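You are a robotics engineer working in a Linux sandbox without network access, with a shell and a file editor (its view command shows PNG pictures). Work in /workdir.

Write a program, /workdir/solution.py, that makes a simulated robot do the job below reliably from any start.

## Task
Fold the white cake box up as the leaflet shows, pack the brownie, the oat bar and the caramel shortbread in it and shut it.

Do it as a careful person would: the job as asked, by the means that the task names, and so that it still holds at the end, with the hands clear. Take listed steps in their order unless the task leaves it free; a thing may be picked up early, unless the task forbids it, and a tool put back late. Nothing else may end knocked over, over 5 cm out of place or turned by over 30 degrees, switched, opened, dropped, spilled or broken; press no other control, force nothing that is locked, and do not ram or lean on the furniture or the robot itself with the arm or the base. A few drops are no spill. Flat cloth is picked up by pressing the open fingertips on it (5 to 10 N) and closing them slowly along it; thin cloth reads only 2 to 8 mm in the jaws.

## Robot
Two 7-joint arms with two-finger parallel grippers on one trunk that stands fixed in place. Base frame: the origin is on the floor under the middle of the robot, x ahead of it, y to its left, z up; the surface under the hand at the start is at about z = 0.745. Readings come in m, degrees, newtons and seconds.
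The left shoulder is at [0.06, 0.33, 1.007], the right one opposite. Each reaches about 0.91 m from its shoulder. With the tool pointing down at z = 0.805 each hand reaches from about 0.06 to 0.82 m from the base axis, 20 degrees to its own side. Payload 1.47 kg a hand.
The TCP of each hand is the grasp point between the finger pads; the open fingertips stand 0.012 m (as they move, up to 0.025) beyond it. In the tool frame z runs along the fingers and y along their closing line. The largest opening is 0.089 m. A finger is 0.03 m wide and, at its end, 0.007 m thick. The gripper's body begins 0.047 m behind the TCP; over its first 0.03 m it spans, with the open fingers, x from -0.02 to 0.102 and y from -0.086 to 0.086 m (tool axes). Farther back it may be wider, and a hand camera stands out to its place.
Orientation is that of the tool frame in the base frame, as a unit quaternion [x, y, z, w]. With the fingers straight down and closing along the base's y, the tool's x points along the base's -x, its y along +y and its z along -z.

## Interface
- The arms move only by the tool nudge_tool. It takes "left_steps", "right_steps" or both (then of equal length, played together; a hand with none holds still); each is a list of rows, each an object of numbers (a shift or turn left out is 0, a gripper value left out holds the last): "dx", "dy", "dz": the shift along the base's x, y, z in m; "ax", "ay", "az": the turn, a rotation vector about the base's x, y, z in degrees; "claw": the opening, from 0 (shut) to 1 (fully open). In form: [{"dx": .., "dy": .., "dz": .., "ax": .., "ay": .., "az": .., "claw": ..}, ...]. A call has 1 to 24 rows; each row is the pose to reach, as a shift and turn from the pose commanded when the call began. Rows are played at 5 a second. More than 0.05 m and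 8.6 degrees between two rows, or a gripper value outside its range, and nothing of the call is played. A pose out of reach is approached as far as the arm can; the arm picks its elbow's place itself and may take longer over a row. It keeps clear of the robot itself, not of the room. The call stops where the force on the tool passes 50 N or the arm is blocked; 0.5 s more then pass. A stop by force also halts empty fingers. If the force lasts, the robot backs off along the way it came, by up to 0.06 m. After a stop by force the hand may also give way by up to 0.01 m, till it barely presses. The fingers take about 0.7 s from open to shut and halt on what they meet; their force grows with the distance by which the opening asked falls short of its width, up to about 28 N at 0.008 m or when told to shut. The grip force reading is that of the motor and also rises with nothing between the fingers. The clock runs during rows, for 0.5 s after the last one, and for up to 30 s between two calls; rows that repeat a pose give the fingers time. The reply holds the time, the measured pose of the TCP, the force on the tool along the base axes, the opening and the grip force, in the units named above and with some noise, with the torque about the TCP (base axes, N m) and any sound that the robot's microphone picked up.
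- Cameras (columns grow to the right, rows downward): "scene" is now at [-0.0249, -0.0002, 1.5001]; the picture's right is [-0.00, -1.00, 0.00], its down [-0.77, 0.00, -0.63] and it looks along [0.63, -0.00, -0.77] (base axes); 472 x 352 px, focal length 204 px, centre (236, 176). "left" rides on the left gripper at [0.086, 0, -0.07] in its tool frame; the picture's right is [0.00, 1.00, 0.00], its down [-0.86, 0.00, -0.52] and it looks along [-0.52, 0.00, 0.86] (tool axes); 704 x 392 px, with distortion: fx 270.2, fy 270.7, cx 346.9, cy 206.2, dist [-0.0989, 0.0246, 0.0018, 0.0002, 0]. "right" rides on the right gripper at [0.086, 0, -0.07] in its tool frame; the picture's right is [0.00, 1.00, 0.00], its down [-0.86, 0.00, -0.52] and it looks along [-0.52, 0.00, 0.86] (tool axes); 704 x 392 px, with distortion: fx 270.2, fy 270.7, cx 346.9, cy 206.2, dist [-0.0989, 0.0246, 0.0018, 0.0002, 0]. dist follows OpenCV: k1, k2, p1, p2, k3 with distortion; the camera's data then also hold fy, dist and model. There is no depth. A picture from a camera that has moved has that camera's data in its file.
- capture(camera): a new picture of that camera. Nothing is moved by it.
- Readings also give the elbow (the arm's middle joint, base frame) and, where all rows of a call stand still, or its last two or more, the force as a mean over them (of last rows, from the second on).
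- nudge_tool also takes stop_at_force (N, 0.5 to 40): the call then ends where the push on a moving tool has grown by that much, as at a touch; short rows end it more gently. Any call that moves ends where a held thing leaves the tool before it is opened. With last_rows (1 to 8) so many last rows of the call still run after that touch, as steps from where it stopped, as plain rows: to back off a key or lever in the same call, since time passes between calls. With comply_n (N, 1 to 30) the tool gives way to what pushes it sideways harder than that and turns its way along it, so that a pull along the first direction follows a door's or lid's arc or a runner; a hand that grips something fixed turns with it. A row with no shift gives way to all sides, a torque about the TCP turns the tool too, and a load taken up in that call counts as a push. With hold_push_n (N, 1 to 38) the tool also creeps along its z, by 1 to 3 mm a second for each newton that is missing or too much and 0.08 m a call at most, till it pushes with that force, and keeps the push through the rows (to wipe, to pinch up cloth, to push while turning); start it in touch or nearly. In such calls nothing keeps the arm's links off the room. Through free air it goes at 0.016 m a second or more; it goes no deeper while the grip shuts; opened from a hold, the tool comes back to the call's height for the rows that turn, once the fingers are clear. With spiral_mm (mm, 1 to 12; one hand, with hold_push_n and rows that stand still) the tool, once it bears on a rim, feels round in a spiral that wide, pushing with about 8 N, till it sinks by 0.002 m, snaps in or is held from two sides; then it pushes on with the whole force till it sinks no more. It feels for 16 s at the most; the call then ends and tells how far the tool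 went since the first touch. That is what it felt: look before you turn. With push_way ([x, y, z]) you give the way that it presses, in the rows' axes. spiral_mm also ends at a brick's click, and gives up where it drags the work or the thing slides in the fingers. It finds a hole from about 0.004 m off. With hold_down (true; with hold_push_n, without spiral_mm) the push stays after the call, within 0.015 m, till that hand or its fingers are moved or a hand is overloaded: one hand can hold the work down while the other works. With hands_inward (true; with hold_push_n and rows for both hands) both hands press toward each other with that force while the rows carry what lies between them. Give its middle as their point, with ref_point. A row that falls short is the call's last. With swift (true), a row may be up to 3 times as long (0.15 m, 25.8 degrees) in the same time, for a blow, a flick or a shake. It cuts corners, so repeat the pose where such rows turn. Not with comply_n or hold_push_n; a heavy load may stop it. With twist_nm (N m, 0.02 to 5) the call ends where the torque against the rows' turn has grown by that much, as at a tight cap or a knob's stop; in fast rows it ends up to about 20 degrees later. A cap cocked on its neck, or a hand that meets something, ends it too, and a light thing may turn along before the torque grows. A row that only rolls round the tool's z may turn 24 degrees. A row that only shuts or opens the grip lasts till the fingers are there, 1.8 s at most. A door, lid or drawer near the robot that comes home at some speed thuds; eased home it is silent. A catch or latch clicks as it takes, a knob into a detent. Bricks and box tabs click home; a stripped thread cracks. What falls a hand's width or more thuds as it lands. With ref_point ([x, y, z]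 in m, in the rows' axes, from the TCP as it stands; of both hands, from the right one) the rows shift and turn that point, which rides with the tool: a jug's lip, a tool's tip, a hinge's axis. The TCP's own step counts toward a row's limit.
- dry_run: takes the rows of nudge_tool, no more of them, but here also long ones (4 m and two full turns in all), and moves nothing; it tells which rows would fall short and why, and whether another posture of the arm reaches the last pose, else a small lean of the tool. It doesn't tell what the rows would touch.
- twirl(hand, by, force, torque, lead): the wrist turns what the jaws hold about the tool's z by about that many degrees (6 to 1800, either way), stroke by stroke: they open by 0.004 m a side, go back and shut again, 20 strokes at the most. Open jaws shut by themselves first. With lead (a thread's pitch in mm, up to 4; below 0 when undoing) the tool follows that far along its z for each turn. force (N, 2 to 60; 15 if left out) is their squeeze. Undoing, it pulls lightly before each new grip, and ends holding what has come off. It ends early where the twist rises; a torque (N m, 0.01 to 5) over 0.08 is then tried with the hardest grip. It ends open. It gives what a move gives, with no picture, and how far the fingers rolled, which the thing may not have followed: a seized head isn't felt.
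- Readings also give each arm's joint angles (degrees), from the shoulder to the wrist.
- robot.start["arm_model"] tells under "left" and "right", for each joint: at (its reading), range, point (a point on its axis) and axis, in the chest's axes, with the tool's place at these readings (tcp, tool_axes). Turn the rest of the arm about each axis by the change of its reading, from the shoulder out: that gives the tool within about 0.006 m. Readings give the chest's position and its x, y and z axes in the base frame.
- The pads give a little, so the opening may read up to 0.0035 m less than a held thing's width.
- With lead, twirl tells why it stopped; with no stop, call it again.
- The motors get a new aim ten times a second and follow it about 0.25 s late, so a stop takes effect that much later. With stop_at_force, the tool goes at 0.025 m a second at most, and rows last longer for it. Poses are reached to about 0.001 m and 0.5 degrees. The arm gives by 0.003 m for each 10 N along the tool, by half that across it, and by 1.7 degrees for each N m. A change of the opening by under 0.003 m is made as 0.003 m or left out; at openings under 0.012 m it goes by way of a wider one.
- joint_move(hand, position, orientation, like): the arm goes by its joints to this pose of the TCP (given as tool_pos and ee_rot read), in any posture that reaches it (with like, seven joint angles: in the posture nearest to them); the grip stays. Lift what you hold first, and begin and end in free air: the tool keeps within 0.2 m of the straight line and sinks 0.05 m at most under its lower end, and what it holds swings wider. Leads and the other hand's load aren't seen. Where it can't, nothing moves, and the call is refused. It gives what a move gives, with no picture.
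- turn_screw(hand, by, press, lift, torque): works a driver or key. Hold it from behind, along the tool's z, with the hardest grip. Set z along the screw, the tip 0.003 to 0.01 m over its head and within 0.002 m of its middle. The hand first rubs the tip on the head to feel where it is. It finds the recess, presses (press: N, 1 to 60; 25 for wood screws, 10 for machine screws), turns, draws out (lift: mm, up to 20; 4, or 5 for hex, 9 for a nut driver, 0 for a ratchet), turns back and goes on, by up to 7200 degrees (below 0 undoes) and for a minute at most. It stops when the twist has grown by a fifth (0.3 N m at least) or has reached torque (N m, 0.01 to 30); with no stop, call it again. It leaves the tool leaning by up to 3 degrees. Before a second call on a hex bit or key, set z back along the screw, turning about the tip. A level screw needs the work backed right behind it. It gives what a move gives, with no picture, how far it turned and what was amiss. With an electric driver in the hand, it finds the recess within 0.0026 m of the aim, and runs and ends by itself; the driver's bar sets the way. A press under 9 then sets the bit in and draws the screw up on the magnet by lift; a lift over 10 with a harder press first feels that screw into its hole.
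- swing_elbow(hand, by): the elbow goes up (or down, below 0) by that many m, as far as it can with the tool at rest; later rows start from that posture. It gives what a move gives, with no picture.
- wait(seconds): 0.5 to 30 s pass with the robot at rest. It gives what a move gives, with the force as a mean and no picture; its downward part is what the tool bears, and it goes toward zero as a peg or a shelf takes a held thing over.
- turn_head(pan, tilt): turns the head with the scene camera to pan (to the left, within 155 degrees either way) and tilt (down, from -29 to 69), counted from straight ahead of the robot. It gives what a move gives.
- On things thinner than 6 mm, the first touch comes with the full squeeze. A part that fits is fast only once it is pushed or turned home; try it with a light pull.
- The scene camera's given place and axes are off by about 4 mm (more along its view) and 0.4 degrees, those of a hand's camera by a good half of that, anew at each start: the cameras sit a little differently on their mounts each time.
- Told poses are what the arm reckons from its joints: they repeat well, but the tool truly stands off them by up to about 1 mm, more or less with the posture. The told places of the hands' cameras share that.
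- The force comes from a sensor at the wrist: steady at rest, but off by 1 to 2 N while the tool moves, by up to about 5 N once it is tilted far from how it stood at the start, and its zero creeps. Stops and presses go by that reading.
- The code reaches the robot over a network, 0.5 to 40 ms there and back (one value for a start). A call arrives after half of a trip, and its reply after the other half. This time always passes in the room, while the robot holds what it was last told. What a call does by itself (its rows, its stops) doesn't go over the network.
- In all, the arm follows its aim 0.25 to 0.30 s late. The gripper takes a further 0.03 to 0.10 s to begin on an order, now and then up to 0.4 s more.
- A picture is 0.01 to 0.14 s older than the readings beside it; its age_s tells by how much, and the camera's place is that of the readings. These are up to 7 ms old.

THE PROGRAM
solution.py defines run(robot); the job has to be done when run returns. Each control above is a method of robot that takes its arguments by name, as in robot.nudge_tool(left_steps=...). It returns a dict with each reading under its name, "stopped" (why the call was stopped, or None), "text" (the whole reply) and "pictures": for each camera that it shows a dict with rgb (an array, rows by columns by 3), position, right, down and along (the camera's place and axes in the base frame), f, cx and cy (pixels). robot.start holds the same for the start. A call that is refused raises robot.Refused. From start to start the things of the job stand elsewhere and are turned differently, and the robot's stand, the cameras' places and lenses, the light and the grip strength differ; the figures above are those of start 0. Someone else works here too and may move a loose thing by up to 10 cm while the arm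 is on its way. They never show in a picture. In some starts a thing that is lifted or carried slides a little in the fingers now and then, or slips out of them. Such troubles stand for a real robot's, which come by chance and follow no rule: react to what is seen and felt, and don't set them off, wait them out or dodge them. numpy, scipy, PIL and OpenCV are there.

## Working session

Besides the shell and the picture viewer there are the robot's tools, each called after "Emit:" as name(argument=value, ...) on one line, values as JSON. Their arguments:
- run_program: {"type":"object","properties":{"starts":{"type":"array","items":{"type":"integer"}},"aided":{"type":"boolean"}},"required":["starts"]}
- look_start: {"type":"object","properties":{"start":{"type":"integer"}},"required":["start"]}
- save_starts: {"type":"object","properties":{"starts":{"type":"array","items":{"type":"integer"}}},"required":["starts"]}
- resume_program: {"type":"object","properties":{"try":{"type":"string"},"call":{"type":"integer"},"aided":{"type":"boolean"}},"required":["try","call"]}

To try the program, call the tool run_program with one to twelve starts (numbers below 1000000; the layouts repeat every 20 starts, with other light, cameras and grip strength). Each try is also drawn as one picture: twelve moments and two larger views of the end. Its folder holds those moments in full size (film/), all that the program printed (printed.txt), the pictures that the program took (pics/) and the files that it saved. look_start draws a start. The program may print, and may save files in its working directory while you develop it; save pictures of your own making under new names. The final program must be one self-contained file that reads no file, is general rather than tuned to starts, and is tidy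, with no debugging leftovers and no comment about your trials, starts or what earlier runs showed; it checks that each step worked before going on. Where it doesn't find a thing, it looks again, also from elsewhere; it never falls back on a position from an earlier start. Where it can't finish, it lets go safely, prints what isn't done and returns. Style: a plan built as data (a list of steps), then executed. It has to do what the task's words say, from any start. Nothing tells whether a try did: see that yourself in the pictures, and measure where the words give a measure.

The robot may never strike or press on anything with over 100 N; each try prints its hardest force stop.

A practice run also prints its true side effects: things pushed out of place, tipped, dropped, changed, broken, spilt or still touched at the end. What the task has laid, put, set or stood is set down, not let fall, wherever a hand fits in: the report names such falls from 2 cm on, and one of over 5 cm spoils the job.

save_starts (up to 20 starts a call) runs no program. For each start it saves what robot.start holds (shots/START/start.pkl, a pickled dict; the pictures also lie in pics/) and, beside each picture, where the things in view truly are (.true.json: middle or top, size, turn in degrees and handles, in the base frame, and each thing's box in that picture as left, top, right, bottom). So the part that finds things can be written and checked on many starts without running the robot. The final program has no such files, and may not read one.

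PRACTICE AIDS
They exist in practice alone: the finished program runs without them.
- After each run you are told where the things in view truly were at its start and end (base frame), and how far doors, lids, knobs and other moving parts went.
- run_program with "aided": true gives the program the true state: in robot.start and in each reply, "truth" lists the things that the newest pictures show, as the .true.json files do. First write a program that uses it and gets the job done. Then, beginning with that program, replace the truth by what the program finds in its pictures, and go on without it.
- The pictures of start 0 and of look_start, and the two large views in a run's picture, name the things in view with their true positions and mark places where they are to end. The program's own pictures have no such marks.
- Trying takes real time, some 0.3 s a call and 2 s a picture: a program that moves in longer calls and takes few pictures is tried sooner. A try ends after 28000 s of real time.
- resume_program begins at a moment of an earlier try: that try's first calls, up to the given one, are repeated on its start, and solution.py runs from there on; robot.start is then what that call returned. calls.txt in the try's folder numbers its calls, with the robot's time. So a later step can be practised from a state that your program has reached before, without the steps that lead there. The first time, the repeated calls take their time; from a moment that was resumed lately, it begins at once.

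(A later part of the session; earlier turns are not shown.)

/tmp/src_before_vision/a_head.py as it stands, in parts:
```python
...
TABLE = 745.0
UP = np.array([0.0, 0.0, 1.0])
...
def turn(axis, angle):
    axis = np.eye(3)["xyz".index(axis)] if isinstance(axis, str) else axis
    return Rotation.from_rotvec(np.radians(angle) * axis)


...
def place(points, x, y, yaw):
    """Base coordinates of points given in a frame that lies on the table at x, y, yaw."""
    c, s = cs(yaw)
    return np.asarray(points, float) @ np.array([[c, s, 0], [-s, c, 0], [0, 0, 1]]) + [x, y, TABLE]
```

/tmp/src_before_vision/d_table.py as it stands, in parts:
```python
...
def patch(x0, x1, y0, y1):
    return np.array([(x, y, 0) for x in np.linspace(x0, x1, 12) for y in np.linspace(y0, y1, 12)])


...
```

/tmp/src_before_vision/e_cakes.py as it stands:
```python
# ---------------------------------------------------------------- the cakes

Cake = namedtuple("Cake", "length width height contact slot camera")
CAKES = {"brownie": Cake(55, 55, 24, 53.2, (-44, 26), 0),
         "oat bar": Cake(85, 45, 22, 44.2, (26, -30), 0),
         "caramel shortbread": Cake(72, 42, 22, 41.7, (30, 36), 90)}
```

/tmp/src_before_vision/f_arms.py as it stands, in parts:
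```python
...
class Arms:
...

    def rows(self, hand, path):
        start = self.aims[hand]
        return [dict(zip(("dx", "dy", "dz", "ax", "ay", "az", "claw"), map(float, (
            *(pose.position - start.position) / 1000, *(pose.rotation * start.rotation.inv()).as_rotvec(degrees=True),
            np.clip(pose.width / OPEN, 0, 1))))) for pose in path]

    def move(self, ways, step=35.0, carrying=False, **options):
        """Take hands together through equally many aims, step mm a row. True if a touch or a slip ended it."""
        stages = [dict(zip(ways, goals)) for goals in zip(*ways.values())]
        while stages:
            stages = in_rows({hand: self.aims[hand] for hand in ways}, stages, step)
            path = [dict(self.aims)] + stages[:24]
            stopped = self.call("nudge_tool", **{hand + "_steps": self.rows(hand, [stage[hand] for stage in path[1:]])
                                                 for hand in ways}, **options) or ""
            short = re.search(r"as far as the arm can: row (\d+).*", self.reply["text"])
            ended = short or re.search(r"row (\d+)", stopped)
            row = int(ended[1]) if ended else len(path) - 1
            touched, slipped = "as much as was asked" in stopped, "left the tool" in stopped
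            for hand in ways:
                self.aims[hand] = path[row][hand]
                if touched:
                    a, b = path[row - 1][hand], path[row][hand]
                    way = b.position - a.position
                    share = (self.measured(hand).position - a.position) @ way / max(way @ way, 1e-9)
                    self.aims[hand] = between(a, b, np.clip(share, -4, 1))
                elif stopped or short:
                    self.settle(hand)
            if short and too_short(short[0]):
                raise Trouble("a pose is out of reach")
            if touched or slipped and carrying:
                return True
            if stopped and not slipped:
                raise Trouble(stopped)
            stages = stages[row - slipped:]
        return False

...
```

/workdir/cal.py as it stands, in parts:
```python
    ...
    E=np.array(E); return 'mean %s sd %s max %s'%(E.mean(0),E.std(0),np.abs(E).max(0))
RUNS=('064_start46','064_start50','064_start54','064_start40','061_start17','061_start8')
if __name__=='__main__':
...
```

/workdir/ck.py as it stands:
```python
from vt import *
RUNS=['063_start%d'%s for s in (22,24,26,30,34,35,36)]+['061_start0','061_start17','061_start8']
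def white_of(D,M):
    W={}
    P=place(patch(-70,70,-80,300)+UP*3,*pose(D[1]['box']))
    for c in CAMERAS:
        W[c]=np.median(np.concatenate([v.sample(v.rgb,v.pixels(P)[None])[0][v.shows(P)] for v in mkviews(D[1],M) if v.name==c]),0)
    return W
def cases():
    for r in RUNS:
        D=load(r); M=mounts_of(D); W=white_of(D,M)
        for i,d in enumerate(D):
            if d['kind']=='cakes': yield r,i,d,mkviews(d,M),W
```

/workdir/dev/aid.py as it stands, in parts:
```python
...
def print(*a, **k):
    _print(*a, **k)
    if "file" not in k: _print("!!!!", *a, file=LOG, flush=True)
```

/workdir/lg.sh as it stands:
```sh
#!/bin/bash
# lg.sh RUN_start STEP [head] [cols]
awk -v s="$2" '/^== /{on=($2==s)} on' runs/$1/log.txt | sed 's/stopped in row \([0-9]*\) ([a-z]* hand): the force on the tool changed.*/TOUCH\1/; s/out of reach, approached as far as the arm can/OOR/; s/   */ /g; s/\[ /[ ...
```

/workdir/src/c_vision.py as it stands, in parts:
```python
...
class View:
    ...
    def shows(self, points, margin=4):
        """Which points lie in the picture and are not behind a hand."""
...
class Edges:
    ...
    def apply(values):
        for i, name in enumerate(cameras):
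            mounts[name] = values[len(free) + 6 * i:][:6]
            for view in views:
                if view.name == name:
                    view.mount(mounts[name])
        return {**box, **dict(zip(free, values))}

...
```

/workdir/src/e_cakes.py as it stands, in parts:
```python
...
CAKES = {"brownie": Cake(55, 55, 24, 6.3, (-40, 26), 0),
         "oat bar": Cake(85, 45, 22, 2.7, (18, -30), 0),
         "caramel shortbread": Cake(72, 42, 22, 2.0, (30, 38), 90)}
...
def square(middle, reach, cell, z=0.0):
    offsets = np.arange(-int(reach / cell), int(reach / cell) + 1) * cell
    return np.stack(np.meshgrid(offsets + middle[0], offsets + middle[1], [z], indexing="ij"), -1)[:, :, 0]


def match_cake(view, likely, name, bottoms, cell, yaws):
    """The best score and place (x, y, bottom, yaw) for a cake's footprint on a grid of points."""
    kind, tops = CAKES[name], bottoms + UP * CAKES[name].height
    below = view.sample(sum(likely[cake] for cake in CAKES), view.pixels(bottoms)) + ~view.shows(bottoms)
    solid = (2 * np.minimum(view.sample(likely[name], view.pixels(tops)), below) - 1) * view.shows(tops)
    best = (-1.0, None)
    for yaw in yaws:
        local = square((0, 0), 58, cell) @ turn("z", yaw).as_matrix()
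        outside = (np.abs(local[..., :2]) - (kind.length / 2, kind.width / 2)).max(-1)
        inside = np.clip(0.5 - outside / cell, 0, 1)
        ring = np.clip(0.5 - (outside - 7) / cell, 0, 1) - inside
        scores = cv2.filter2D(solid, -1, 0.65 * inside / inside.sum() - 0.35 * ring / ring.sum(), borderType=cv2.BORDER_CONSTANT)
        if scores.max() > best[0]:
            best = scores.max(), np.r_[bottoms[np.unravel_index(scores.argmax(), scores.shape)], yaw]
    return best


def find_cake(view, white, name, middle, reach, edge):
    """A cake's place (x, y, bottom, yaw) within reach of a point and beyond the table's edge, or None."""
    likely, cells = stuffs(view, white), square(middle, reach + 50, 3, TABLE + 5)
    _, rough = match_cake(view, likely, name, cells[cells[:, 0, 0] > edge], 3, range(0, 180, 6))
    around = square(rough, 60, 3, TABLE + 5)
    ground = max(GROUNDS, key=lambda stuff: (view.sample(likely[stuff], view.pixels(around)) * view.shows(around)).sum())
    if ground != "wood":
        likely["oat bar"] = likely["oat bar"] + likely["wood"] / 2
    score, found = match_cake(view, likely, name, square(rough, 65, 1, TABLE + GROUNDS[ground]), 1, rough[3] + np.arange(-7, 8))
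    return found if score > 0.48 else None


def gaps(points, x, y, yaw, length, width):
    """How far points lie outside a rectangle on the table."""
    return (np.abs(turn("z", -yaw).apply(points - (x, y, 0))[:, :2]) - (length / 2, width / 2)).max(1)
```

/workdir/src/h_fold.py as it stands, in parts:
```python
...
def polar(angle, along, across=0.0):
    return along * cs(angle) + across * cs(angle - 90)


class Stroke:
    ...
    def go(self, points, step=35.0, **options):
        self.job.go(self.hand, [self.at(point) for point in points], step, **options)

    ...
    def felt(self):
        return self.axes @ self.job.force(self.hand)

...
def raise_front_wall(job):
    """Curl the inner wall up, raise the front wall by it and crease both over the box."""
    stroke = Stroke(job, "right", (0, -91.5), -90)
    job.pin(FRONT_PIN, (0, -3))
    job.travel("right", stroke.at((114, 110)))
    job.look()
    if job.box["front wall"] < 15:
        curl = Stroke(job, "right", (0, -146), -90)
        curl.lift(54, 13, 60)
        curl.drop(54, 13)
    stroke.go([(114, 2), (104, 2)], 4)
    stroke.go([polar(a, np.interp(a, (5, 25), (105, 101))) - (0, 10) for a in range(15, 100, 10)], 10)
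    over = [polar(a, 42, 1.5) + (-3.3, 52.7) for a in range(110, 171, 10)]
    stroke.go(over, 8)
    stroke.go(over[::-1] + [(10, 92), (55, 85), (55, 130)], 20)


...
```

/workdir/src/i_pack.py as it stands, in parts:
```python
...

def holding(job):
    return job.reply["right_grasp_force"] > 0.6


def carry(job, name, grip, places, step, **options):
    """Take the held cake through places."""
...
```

```bash
cd /workdir && sed -i 's/^MOUNT_PLAY = .*/MOUNT_PLAY = {"left": (0.7, 0.07), "right": (0.7, 0.07), "scene": (1.4, 0.14)}/' src/c_vision.py; for s in 50 54 40; do ./lg.sh 064_start$s 6 40 130 | tail -8 | head -5; done; ./lg.sh 064_start46 2 40 140 | tail -n +8; grep -h "S=.*FE=" runs/064_*/log.txt | grep look | cut -c1-140
```

```text
 175 293s R [2.5 -212.8 1.4] F[1.2 -12.8 4.3] w0.0/14 j7=118 IW=18 |[0 -3 1] t0
 176 296s R [1. -178.3 46.8] F[0.2 -3.1 0.6] w0.0/14 j7=122 IW=42 WT=18 FW=15 |[0 -3 1] t0
 177 299s L [1. 58.5 7.1] F[-1.5 2.1 24.3] w0.0/14 j7=70 R [0.7 -220.2 41.7] F[0.4 -0.3 0.6] w0.0/16 j7=118 IW=19 WT=6 FW=-0 |[0 -
 178 302s R [0.5 -212.5 1.8] F[-0.7 -3.9 1.8] w0.0/14 j7=118 |[0 -3 1] t0
 179 306s R [0.6 -97.1 90.8] F[1.1 -1.7 2. ] w0.0/14 j7=130 IW=34 WT=15 nFE=88 FW=78 fFE=88 |[0 -3 1] t0
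 161 269s R [2.1 -212.8 0.3] F[1.1 -13.1 3.3] j7=128 |[0 1 1] t0
 162 272s R [1.6 -180.2 48.7] F[-0.2 -5.4 4.3] j7=129 IW=55 WT=16 |[0 1 1] t0
 163 275s L [0.4 58.6 7.2] F[-1. 3.2 24.4] j7=64 R [0.9 -220.5 43.9] F[0.1 -0.6 -0.4] j7=124 IW=24 WT=2 |[0 1 1] t0
 164 278s R [0.5 -210.5 2.4] F[-0.3 -0.8 -0.4] j7=127 |[0 1 1] t0
 165 282s R [0.2 -98. 91.7] F[0.6 -1.8 1.1] j7=137 IW=50 WT=14 FW=66 fS=86 nFE=87 fFE=87 |[0 1 1] t0
 160 271s R [3.2 -212.9 0.6] F[0.8 -12.7 4.8] w0.0/17 j7=124 |[1 0 1] t0
 161 274s R [3.1 -178.3 49.4] F[-0.2 -4.9 5.5] w0.0/17 j7=125 IW=61 WT=12 |[0 1 1] t0
 162 276s L [0.9 60. 7.2] F[-0.6 1.9 23.1] w0.0/17 j7=69 R [0.1 -220.1 43.5] F[-0.1 0.3 -0.2] w0.0/19 j7=120 IW=27 WT=0
 163 280s R [0.8 -210.3 1. ] F[0. 0.1 -0.1] w0.0/19 j7=122
 164 284s R [-0.2 -98. 90. ] F[-0.2 -1.4 1.3] w0.0/17 j7=134 nS=87 nFE=87 FW=65 fS=86 IW=56 WT=11 fFE=86
 look [412. 156.3 -1.3] err [-0.2 -1.2 0.2] 0.95 0.3s
 38 53s L [159.2 -15.8 19.9] F[0.3 0. 0.6] j7=22 |[0 2 1] t0
 39 54s L [158.8 -15.7 4.9] F[0.1 0.3 0.3] j7=22 |[0 2 1] t0
 40 57s L [154.9 -15.5 0.4] F[3. 0.7 5.1] j7=23 |[0 2 1] t0
 41 58s L [152.6 -15.2 0.5] F[8. 0.8 3.8] j7=23 R [1.4 -15.2 7.3] F[-8.7 -2.4 25.5] j7=113 |[0 2 1] t0
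 42 60s L [152.8 -15.2 1.4] F[15.5 -1.9 0.1] j7=23 |[0 2 1] t0
 43 61s L [152.5 -15.1 0.4] F[13.1 -1.4 2. ] j7=23 |[0 2 1] t0
 44 62s L [152.4 -15. 0.5] F[15.2 -1.6 0.7] j7=23 |[0 2 1] t0
 45 62s L [152.4 -15. 0.5] F[14. -0.1 2.9] j7=23 |[0 2 1] t0
 46 66s L [143.1 -14.8 30.3] F[14. 0.4 4.1] j7=23 fS=36 |[0 2 1] t0
 47 67s L [158.3 -15.2 24.6] F[-0. 0.4 0. ] j7=22 R [1.2 -15. 7.4] F[-4.2 0. 24.3] j7=113 fS=13 |[0 2 1] t0
 48 69s L [159.2 20. 1.8] F[0.1 0.5 0.3] j7=19 |[0 2 1] t0
 49 72s L [143.1 19.8 24.8] F[4.7 0.4 -2.2] j7=19 fS=36 |[0 2 1] t0
 50 74s L [107.3 19.5 41.2] F[3.8 0.5 1.4] j7=6 fS=85 |[0 2 1] t0
 51 76s L [73.7 19.2 24.8] F[4.6 0.6 18.1] j7=4 fBE=-13 fS=142 fFE=-13 |[0 2 1] t0
 52 78s L [68.3 19.2 16.4] F[11.2 0.6 14.7] j7=4 fBE=-64 fS=158 fFE=-64 |[0 2 1] t0
 53 81s L [117.8 19.9 37.6] F[0.1 0.1 0.2] j7=6 fBE=-33 fS=82 fFE=-33 |[0 2 1] t0
 54 83s L [64.6 19.6 15.5] F[7.3 1.4 17.6] j7=4 fBE=-76 fS=161 fFE=-76 |[0 2 1] t0
 55 85s L [117.9 19.9 37.3] F[0.2 0.2 0.1] j7=6 fBE=-36 fS=86 fFE=-36 |[0 2 1] t0
 56 88s L [64.8 19.9 15.4] F[6.3 1.8 18.4] j7=4 fBE=-77 fS=161 fFE=-77 |[0 2 1] t0
 57 90s L [118. 20.4 37.5] F[0.3 0.4 -0.1] j7=6 fBE=-38 fS=89 fFE=-38 |[0 2 1] t0
 58 91s L [121.7 19.3 100.1] F[-0.2 -0.1 0.3] j7=6 |[0 2 1] t0
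 look [412.4 156.2 -1.1] err [0.6 -1.6 0.1] 0.93 fS=88.7-1.1 fFE=-37.5+0.4 fBE=-37.5+0.3 0.4s
   look  [480.  148.5   0.2] err [-0.8  0.3  0.3] 0.90 fS=88.6-1.4 fFE=-37.4+0.8 fBE=-37.4-0.1 0.5s
   look  [481.1 148.2  -0.2] err [ 0.3 -0.2 -0.1] 0.81 nS=89.6-2.4 nFE=-39.9-0.4 nBE=-39.9-0.6 0.4s
   look  [412.4 156.2  -1.1] err [ 0.6 -1.6  0.1] 0.93 fS=88.7-1.1 fFE=-37.5+0.4 fBE=-37.5+0.3 0.4s
   look  [413.5 155.9  -1.2] err [ 1.2 -2.   0.1] 0.81 nS=89.8-2.2 nFE=-40.1-0.3 nBE=-40.1+0.5 0.4s
   look  [485.6 155.5   0.5] err [-0.6  0.8 -0.1] 0.95 fS=91.2-1.7 fFE=-39.7+0.7 fBE=-39.7+0.8 0.5s
   look  [486.1 156.1   0.5] err [-0.2  1.1 -0.1] 0.83 nS=89.8-2.2 nFE=-40.1+1.1 nBE=-40.1-0.4 0.3s
   look  [458.4 150.4  -0. ] err [-0.4 -0.4 -0. ] 0.91 fS=89.7-1.5 fFE=-38.8+0.4 fBE=-38.8+0.1 0.5s
   look  [459.7 150.7  -0.1] err [ 0.5 -0.6 -0.2] 0.80 nS=89.8-2.2 nFE=-40.1-1.1 nBE=-40.1+0.7 0.4s
```

```bash
cd /workdir && python3 - <<'E'
s=open('src/h_fold.py').read()
s=s.replace('''    if job.box["front wall"] < 15:
        curl''','''    if sum(job.box[name] for name in ("front wall", "wall top", "inner wall")) < 15:
        curl''')
s=s.replace('''    stroke.go([(114, 2), (104, 2)], 4)
    stroke.go([polar(a, np.interp(a, (5, 25), (105, 101))) - (0, 10) for a in range(15, 100, 10)], 10)
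''','''    stroke.go([(114, 25), (114, 4)], 15)
    reach = 105
    for _ in range(6):
        stroke.go([(reach, 4)], 3)
        missing = 5 - stroke.felt()[0]
        if missing < 1.5 or job.box["front wall"] > 15:
            break
        reach -= min(missing / 1.5, 3)
    stroke.go([polar(a, np.interp(a, (15, 45), (reach + 1, 101))) - (0, 10) for a in range(15, 100, 10)], 10)
''')
open('src/h_fold.py','w').write(s)
s=open('src/e_cakes.py').read()
s=s.replace('''    around = square(rough, 60, 3, TABLE + 5)
''','''    around = square(rough, 60, 2, TABLE + 5).reshape(-1, 3)
    around = around[None, np.abs(gaps(around, *rough[[0, 1, 3]], *CAKES[name][:2]) - 10) < 5]
''')
a=s.index("def gaps("); g=s[a:]; s=s[:a]; s=s.replace("def match_cake(",g+"def match_cake(")
open('src/e_cakes.py','w').write(s)
s=open('src/f_arms.py').read()
s=s.replace('''            if touched or slipped and carrying:
''','''            if touched or slipped and carrying and not self.holding():
''').replace('''    def rows(self, hand, path):''','''    def holding(self):
        return self.reply["right_grasp_force"] > 0.6

    def rows(self, hand, path):''').replace("True if a touch or a slip ended it.","True if a touch or a lost load ended it.")
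open('src/f_arms.py','w').write(s)
s=open('src/i_pack.py').read()
s=s.replace('''def holding(job):
    return job.reply["right_grasp_force"] > 0.6


''','').replace("holding(job)","job.holding()")
open('src/i_pack.py','w').write(s)
E
cat > t2.py <<'E'
from ck import *
import ck
ck.RUNS+=['064_start40','064_start50','064_start54']
St=[]
for r,i,d,V,W in cases():
    v=V[0]
    for n,c in d['cakes'].items():
        K=CAKES[n]; P=place(patch(-K.length/2,K.length/2,-K.width/2,K.width/2)+UP*(c[2]-TABLE+K.height),c[0],c[1],c[3]); vis=v.shows(P).mean()
        if d['args'][0] not in ('all',n): continue
        f=find_cake(v,W['right'],n,(620,-50),350,330)
        if f is None:
            if vis>.5: print(r,i,n,'none',vis)
            continue
        e=f-c[:4]; p=90 if n=='brownie' else 180; e[3]=(e[3]+p/2)%p-p/2; e[:2]=turn('z',-c[3]).apply(np.r_[e[:2],0])[:2]
        if np.abs(e[:2]).max()<4 and abs(e[3])<4 and abs(e[2])<1.5: St.append(e)
        else: print(r[4:],i,n[:3],'vis %.2f'%vis,e,f)
print(len(St),np.std(St,0))
E
python3 t2.py
```

```text
start24 2 bro vis 1.00 [-0.8 -4.   0.  -3. ] [ 552. -331.  753.   84.]
064_start50 38 brownie none 0.7847222222222222
109 [1.  1.1 0.  0.9]
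```

```bash
cd /workdir; ls; wc -l src/*
```

```text
cal.py
ck.py
dev
geo.py
kin.py
lg.sh
mk.py
mock.py
pics
rect.py
runs
shots
show.py
solution.py
src
start0
t1.py
t2.py
t3.py
tools_sheet.py
top.py
view
vt.py
   53 src/a_head.py
   89 src/b_model.py
  213 src/c_vision.py
   74 src/d_table.py
   72 src/e_cakes.py
  179 src/f_arms.py
  112 src/g_job.py
  349 src/h_fold.py
  142 src/i_pack.py
   48 src/j_shut.py
   74 src/k_plan.py
 1405 total
```

```bash
cd /workdir; cat src/a_head.py src/b_model.py src/f_arms.py src/g_job.py
```

```text
"""Fold the white cake box as its leaflet shows, pack three cakes in it and shut it.

Lengths are in mm and angles in degrees. Most places are given in the box frame: its origin is on
the table under the middle of the base, Y runs from the front wall to the lid (to the robot's left)
and X across the box, away from the robot.
"""
import re
from collections import namedtuple
from contextlib import suppress

import cv2
import numpy as np
from scipy.spatial.transform import Rotation

TABLE = 745.0
UP = np.array([0.0, 0.0, 1.0])
HANDS = ("left", "right")


class Trouble(Exception):
    """A step went wrong in a way that the program cannot mend."""


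def cs(angle):
    return np.array([np.cos(np.radians(angle)), np.sin(np.radians(angle))])


def unit(v):
    return v / np.linalg.norm(v, axis=-1, keepdims=True)


def turn(axis, angle):
    axis = np.eye(3)["xyz".index(axis)] if isinstance(axis, str) else axis
    return Rotation.from_rotvec(np.radians(angle) * axis)


def aim(along, camera):
    """Tool orientation with the fingers along one direction and the camera toward another."""
    z = unit(np.array(along, float))
    x = unit(camera - z * (z @ camera))
    return Rotation.from_matrix(np.column_stack([x, np.cross(z, x), z]))


def down(azimuth):
    return aim(-UP, np.r_[cs(azimuth), 0])


def place(points, x, y, yaw):
    """Base coordinates of points given in a frame that lies on the table at x, y, yaw."""
    c, s = cs(yaw)
    return np.asarray(points, float) @ np.array([[c, s, 0], [-s, c, 0], [0, 0, 1]]) + [x, y, TABLE]


# ---------------------------------------------------------------- the box

CARD = 3.0
Panel = namedtuple("Panel", "parent hinge out outline")


def strip(y0, half0, y1, half1):
    return [(-half0, y0), (half0, y0), (half1, y1), (-half1, y1)]


def blank():
    """The panels as they lie flat: what each hangs on, its crease, its way outward, its outline."""
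    panels = {
        "base": Panel(None, (0, 0), (0, 1), strip(-91.6, 86, 91.6, 86)),
        "front wall": Panel("base", (0, -91.6), (0, -1), strip(-91.6, 88, -142.7, 88)),
        "wall top": Panel("front wall", (0, -142.7), (0, -1), strip(-142.7, 84.2, -149.4, 84.2)),
        "inner wall": Panel("wall top", (0, -149.4), (0, -1), strip(-149.4, 84.2, -200.4, 81.2)),
        "back wall": Panel("base", (0, 91.6), (0, 1), strip(91.6, 87.1, 142.5, 87.1)),
        "lid": Panel("back wall", (0, 142.5), (0, 1), strip(142.5, 82, 315.7, 82)),
        "tuck": Panel("lid", (0, 315.7), (0, 1), strip(315.7, 78.2, 360, 66)),
    }
    side = [(86, -88.2), (138.2, -88.2), (138.2, 88.2), (86, 88.2)]
    wing = [(82, 149.3), (91, 151.2), (101, 159), (110, 168.3), (118.6, 182.5), (125.7, 197.2), (125.7, 293.8), (82, 310.8)]
    for sx, name in ((-1, "near"), (1, "far")):
        panels[name + " side"] = Panel("base", (sx * 86, 0), (sx, 0), np.multiply(side, (sx, 1)))
        panels[name + " wing"] = Panel("lid", (sx * 82, 0), (sx, 0), np.multiply(wing, (sx, 1)))
        for sy, end, tip in ((-1, " front ear", 148.9), (1, " back ear", 147.4)):
            ear = [(90, 88.2), (136.4, 88.2), (136.4, 127.5), (125.6, tip), (90, tip)]
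            panels[name + end] = Panel(name + " side", (0, sy * 88.2), (0, sy), np.multiply(ear, (sx, sy)))
    return {name: p._replace(outline=np.array(p.outline, float)) for name, p in panels.items()}


PANELS = blank()
POSE = ("x", "y", "yaw")
LOOSE = dict.fromkeys(POSE, 20)


def outward(outline):
    """Outward normals of a convex outline's edges."""
    normals = unit((np.roll(outline, -1, 0) - outline)[:, ::-1] * [1, -1])
    return normals * np.sign(((outline - outline.mean(0)) * normals).sum(1, keepdims=True))


def on_crease(point):
    return any(p.parent and abs((point - p.hinge) @ p.out) < 0.1
               and np.all(np.abs(point - np.clip(point, p.outline.min(0), p.outline.max(0))) < 2)
               for p in PANELS.values())


def rim(spacing=5.0):
    """Points along all panel edges: panel number, flat place, outward normal, whether cut."""
    rows = []
    for number, panel in enumerate(PANELS.values()):
        for a, b, normal in zip(panel.outline, np.roll(panel.outline, -1, 0), outward(panel.outline)):
            count = int(np.linalg.norm(b - a) / spacing)
            for point in (a + (b - a) * (i + 1) / (count + 1) for i in range(count)):
                rows.append((number, *point, *normal, not on_crease(point)))
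    rows = np.array(rows)
    return rows[:, 0].astype(int), rows[:, 1:3], rows[:, 3:5], rows[:, 5] > 0


RIM_PANEL, RIM_POINT, RIM_NORMAL, RIM_CUT = rim()


def panel_frames(box):
    """For each panel the 4 x 4 matrix that takes its flat place (z = 0 in mid card) to the base frame."""
    frames = {None: np.eye(4)}
    frames[None][:3, :3] = turn("z", box["yaw"]).as_matrix()
    frames[None][:3, 3] = box["x"], box["y"], TABLE + CARD / 2
    for name, panel in PANELS.items():
        fold, hinge = np.eye(4), np.r_[panel.hinge, 0]
        fold[:3, :3] = turn(np.array([panel.out[1], -panel.out[0], 0.0]), box.get(name, 0)).as_matrix()
        fold[:3, 3] = hinge - fold[:3, :3] @ hinge
        frames[name] = frames[panel.parent] @ fold
    return np.array([frames[name] for name in PANELS])


def first_hit(frames, eye, points):
    """How far along the way from the eye to each point (1 at the point) a card face is met first."""
    nearest = np.full(len(points), np.inf)
    for frame, panel in zip(frames, PANELS.values()):
        start, ways = (eye - frame[:3, 3]) @ frame[:3, :3], (points - eye) @ frame[:3, :3]
        t = (np.sign(start[2]) * CARD / 2 - start[2]) / (ways[:, 2] + 1e-9)
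        normals = outward(panel.outline)
        inside = ((start[:2] + t[:, None] * ways[:, :2]) @ normals.T <= (panel.outline * normals).sum(1)).all(1)
        nearest = np.where(inside & (t > 0), np.minimum(nearest, t), nearest)
    return nearest


# ---------------------------------------------------------------- the arms

OPEN = 88.9
SHOULDER = {"left": np.array([60.0, 330.0, 1007.0]), "right": np.array([60.0, -330.0, 1007.0])}
Aim = namedtuple("Aim", "position rotation width")


def tip_reach(width):
    """How far the fingertips stand beyond the TCP at this opening."""
    return np.sqrt(55.0 ** 2 - (width / 2 - 9) ** 2) - 29.9


def between(a, b, share):
    turned = Rotation.from_rotvec((b.rotation * a.rotation.inv()).as_rotvec() * share)
    return Aim(a.position + (b.position - a.position) * share, turned * a.rotation, a.width + (b.width - a.width) * share)


def shifted(pose, shift):
    return pose._replace(position=pose.position + shift)


def azimuth(vector):
    return np.degrees(np.arctan2(vector[1], vector[0]))


def lean_and_roll(hand, pose, wrist=0.0):
    """A pose's lean from fingers down (a rotation vector), and its camera's way, in the turn that the wrist is in."""
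    along = pose.rotation.apply(UP)
    lean = unit(np.cross(-UP, along) + 1e-9) * np.arccos(np.clip(-along[2], -1, 1))
    camera = (Rotation.from_rotvec(-lean) * pose.rotation).apply([1, 0, 0])
    expected = azimuth(pose.position - SHOULDER[hand]) + wrist
    return lean, expected + (azimuth(camera) - expected + 180) % 360 - 180


def stretch(hand, pose):
    """How far the arm has to reach for a pose; 640 is its length."""
    along = pose.rotation.apply(UP)
    wrist = pose.position - 246.8 * along - SHOULDER[hand]
    height = wrist @ along
    return np.hypot(height, np.linalg.norm(wrist - height * along) - 76)


def give(hand, pose, force):
    """How far an aim has to lie beyond a pose for the tool to push there with this force."""
    toward = (SHOULDER[hand] - pose.position) * (1, 1, 0) / 600
    return force * np.array([0.58, 0.58, 0.25 + 0.5 * toward @ toward]) - 0.3 * (force[2] * toward + (force @ toward) * UP)


def in_rows(start, stages, step):
    """Stages (each an aim for every hand that moves) with others put between them, close enough for rows."""
    rows = []
    for a, b in zip([start] + stages, stages):
        count = int(max(max(np.linalg.norm(b[hand].position - a[hand].position) / step,
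                            np.degrees((b[hand].rotation * a[hand].rotation.inv()).magnitude()) / 7.4) for hand in b) - 1e-6) + 1
        rows += [{hand: between(a[hand], b[hand], (i + 1) / count) for hand in b} for i in range(count)]
    return rows


def too_short(note):
    gaps = np.array(re.findall(r"short by ([\d.]+) m and ([\d.]+) deg", note), float)
    return not len(gaps) or (gaps > [0.004, 4]).any()


class Arms:
    """The robot's controls in terms of absolute aims."""

    def __init__(self, robot):
        self.robot, self.reply, self.clicks = robot, robot.start, 0
        self.aims = {hand: self.measured(hand) for hand in HANDS}

    def call(self, control, **arguments):
        try:
            self.reply = getattr(self.robot, control)(**arguments)
        except self.robot.Refused as refusal:
            raise Trouble(f"the robot refused a move: {refusal}") from None
        self.clicks += self.reply["text"].partition("heard:")[2].partition("\n")[0].count("click")
        return self.reply["stopped"]

    def measured(self, hand):
        return Aim(np.array(self.reply[hand + "_tool_pos"]) * 1000, Rotation.from_quat(self.reply[hand + "_ee_rot"]),
                   self.reply[hand + "_gripper_width"] * 1000)

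    def settle(self, hand):
        """Take the measured pose for the commanded one."""
        self.aims[hand] = self.measured(hand)._replace(width=self.aims[hand].width)

    def holding(self):
        return self.reply["right_grasp_force"] > 0.6

    def rows(self, hand, path):
        start = self.aims[hand]
        return [dict(zip(("dx", "dy", "dz", "ax", "ay", "az", "claw"), map(float, (
            *(pose.position - start.position) / 1000, *(pose.rotation * start.rotation.inv()).as_rotvec(degrees=True),
            np.clip(pose.width / OPEN, 0, 1))))) for pose in path]

    def move(self, ways, step=35.0, carrying=False, **options):
        """Take hands together through equally many aims, step mm a row. True if a touch or a lost load ended it."""
        stages = [dict(zip(ways, goals)) for goals in zip(*ways.values())]
        while stages:
            stages = in_rows({hand: self.aims[hand] for hand in ways}, stages, step)
            path = [dict(self.aims)] + stages[:24]
            stopped = self.call("nudge_tool", **{hand + "_steps": self.rows(hand, [stage[hand] for stage in path[1:]])
                                                 for hand in ways}, **options) or ""
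            short = re.search(r"as far as the arm can: row (\d+).*", self.reply["text"])
            ended = short or re.search(r"row (\d+)", stopped)
            row = int(ended[1]) if ended else len(path) - 1
            touched, slipped = "as much as was asked" in stopped, "left the tool" in stopped
            for hand in ways:
                self.aims[hand] = path[row][hand]
                if touched:
                    a, b = path[row - 1][hand], path[row][hand]
                    way = b.position - a.position
                    share = (self.measured(hand).position - a.position) @ way / max(way @ way, 1e-9)
                    self.aims[hand] = between(a, b, np.clip(share, -4, 1))
                elif stopped or short:
                    self.settle(hand)
            if short and too_short(short[0]):
                raise Trouble("a pose is out of reach")
            if touched or slipped and carrying and not self.holding():
                return True
            if stopped and not slipped:
                raise Trouble(stopped)
            stages = stages[row - slipped:]
        return False

    def go(self, hand, way, step=35.0, **options):
        return self.move({hand: way}, step, **options)

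    def grip(self, hand, *widths):
        self.go(hand, [self.aims[hand]._replace(width=width) for width in widths])

    def travel(self, hand, *goals, **options):
        """Go through free air, rolling the way round that does not turn the camera past the shoulder."""
        way, wrist = [self.aims[hand]], self.reply[hand + "_joint angles"][6] * (1 if hand == "left" else -1)
        for goal in goals:
            start = way[-1]
            (lean0, roll0), (lean1, roll1) = lean_and_roll(hand, start, wrist), lean_and_roll(hand, goal)
            wrist = 0.0
            for share in np.linspace(0, 1, int(abs(roll1 - roll0) / 60) + 2)[1:]:
                rotation = Rotation.from_rotvec(lean0 + (lean1 - lean0) * share) * down(roll0 + (roll1 - roll0) * share)
                way.append(between(start, goal, share)._replace(rotation=rotation))
        return self.go(hand, way[1:], **options)

    def jump(self, hand, goal, like):
        """Go by the joints to the posture nearest to like."""
        stopped = self.call("joint_move", hand=hand, position=(goal.position / 1000).tolist(),
                            orientation=goal.rotation.as_quat().tolist(), like=like)
        self.settle(hand)
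        if stopped:
            raise Trouble(stopped)
        self.aims[hand] = goal._replace(width=self.aims[hand].width)

    def press(self, hand, force):
        """Push on what the tool touches with this force, and keep pushing."""
        for _ in range(5):
            missing = np.add(force, self.reply[hand + "_force"])
            if np.linalg.norm(missing) < 2:
                return
            self.go(hand, [shifted(self.aims[hand], give(hand, self.aims[hand], missing))], 3)

    def ease_off(self, hand, height):
        """End a press and rise."""
        slack = self.aims[hand]._replace(position=self.measured(hand).position)
        self.go(hand, [between(self.aims[hand], slack, share) for share in (0.3, 0.6, 0.8, 1)]
                + [shifted(slack, UP * z) for z in (4, height)])

    def balls(self, camera):
        """Balls that cover what a camera sees of the hands."""
        balls = []
        for hand in HANDS:
            position, rotation, width = self.measured(hand)
            own = [((x, side * (width / 2 + y), tip_reach(width) - z), radius) for side in (-1, 1) for x, y, z, radius in
                   ((-8, 3, 6, 11), (8, 3, 6, 11), (0, 6, 22, 19), (0, 12, 42, 22), (0, 20, 62, 24))]
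            if camera != hand:
                own += [((0, 0, -90), 55), ((0, 0, -150), 50), ((0, 0, -210), 50), ((86, 0, -65), 28), ((60, 0, -110), 25)]
            balls += [(position + rotation.apply(centre), radius) for centre, radius in own]
        return balls


# ---------------------------------------------------------------- what the robot knows of the job

CAMERAS = ("left", "right", "scene")
MID_TABLE = {"x": 500.0, "y": 120.0, "yaw": 0.0}
Pin = namedtuple("Pin", "hand point rotation force")


class Job(Arms):
    """The arms together with the box's pose and folds, as last seen."""

    def __init__(self, robot):
        super().__init__(robot)
        self.box = {**MID_TABLE, **dict.fromkeys(PANELS, 0.0)}
        self.mounts = {camera: np.zeros(6) for camera in CAMERAS}
        self.table = self.white = self.pinned = self.vacated = None
        self.cakes = {}

    @property
    def pose(self):
        return np.array([self.box[k] for k in POSE])

    def at(self, point, rotation, width=0.0, offset=(0, 0, 0), pose=None):
        """The aim that puts the fingertips, or a tool point so far from them, at a point of the box frame."""
        pose = self.pose if pose is None else pose
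        rotation = turn("z", pose[2]) * rotation
        return Aim(place(point, *pose) - rotation.apply(np.add(offset, UP * tip_reach(width))), rotation, width)

    def local(self, point):
        return turn("z", -self.box["yaw"]).apply(point - place([0, 0, 0], *self.pose))

    def tip(self, hand, offset=(0, 0, 0)):
        position, rotation, width = self.measured(hand)
        return self.local(position + rotation.apply(np.add(offset, UP * tip_reach(width))))

    def force(self, hand):
        return turn("z", -self.box["yaw"]).apply(self.reply[hand + "_force"])

    def views(self, *cameras):
        return [View(camera, self.robot.capture(camera=camera)["pictures"][camera], self.balls(camera), self.mounts[camera])
                for camera in cameras]

    def find_blank(self, views):
        """Seek the flat blank all over the table, and learn from it how the cameras sit on their mounts."""
        rough = search(views, {**self.box, **MID_TABLE}, 290, 70, 14)
        best = max((adjust(views, box, LOOSE) for box in rough), key=lambda box: merit(views, box))
        self.box = adjust(views, best, LOOSE, self.mounts)
        if not (borne_out(views, self.box) and borne_out(views[-2:], self.box)):
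            raise Trouble("the blank is not found")

    def look(self, folds=()):
        """See how the box stands now. These folds have moved and should be near the angles given."""
        views, expected = self.views(*CAMERAS), {**self.box, **dict(folds)}
        found = fit(views, expected, folds)
        if not borne_out(views, found):
            others = [fit(views, box, folds) for box in search(views, expected, 132, 30)]
            found = max([found] + others, key=lambda box: merit(views, box) + 10 * (box is found))
        if not borne_out(views, found, folds, 0.55):
            raise Trouble("the box is not seen as it should be")
        self.box = found

    def look_for(self, name, middle, reach):
        """Seek a cake round a point with the right hand's camera. Tells whether it is found."""
        self.cakes.pop(name, None)
        found = find_cake(*self.views("right"), self.white, name, middle, reach, self.table.edge)
        if found is not None:
            self.cakes[name] = found
        return found is not None

    def pin(self, pin, lean=(0, 0)):
        """Hold the base down with a shut hand that leans with a force that meets a push to come."""
        force = turn("z", self.box["yaw"]).apply([*lean, -pin.force])
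        if self.pinned is pin:
            self.press(pin.hand, force)
            return self.look()
        self.unpin()
        for _ in range(3):
            self.travel(pin.hand, self.at([*pin.point, 100], pin.rotation))
            self.look()
            self.go(pin.hand, [self.at([*pin.point, z], pin.rotation) for z in (100, 70)])
            touching = self.at([*pin.point, CARD + 15 * abs(pin.rotation.as_matrix()[2, 0])], pin.rotation)
            if not self.go(pin.hand, [touching], 5, stop_at_force=8):
                self.pinned = pin
                self.press(pin.hand, force)
                self.look()
                if np.linalg.norm(self.tip(pin.hand)[:2] - pin.point) < 12:
                    return
            self.pinned = None
            self.ease_off(pin.hand, 100)
        raise Trouble("the base cannot be held down")

    def unpin(self):
        if self.pinned:
            hand, self.pinned = self.pinned.hand, None
            self.ease_off(hand, 100)

    def let_go(self):
        """Open what is gripped and draw both hands back along their fingers, the one that holds down last."""
        hands = sorted(HANDS, key=lambda hand: bool(self.pinned) and self.pinned.hand == hand)
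        self.pinned = None
        for hand, low in zip(hands * 2, (240, 240, 90, 90)):
            self.settle(hand)
            if self.tip(hand)[2] < low:
                self.draw_back(hand)

    def draw_back(self, hand):
        with suppress(Trouble):
            width = self.measured(hand).width
            if width > 2:
                self.grip(hand, *np.minimum(width + np.array([6, 12, 20]), OPEN))
            back = shifted(self.aims[hand], -90 * self.aims[hand].rotation.apply(UP))
            self.go(hand, [back, shifted(back, UP * 30)], 10)
        self.settle(hand)
```

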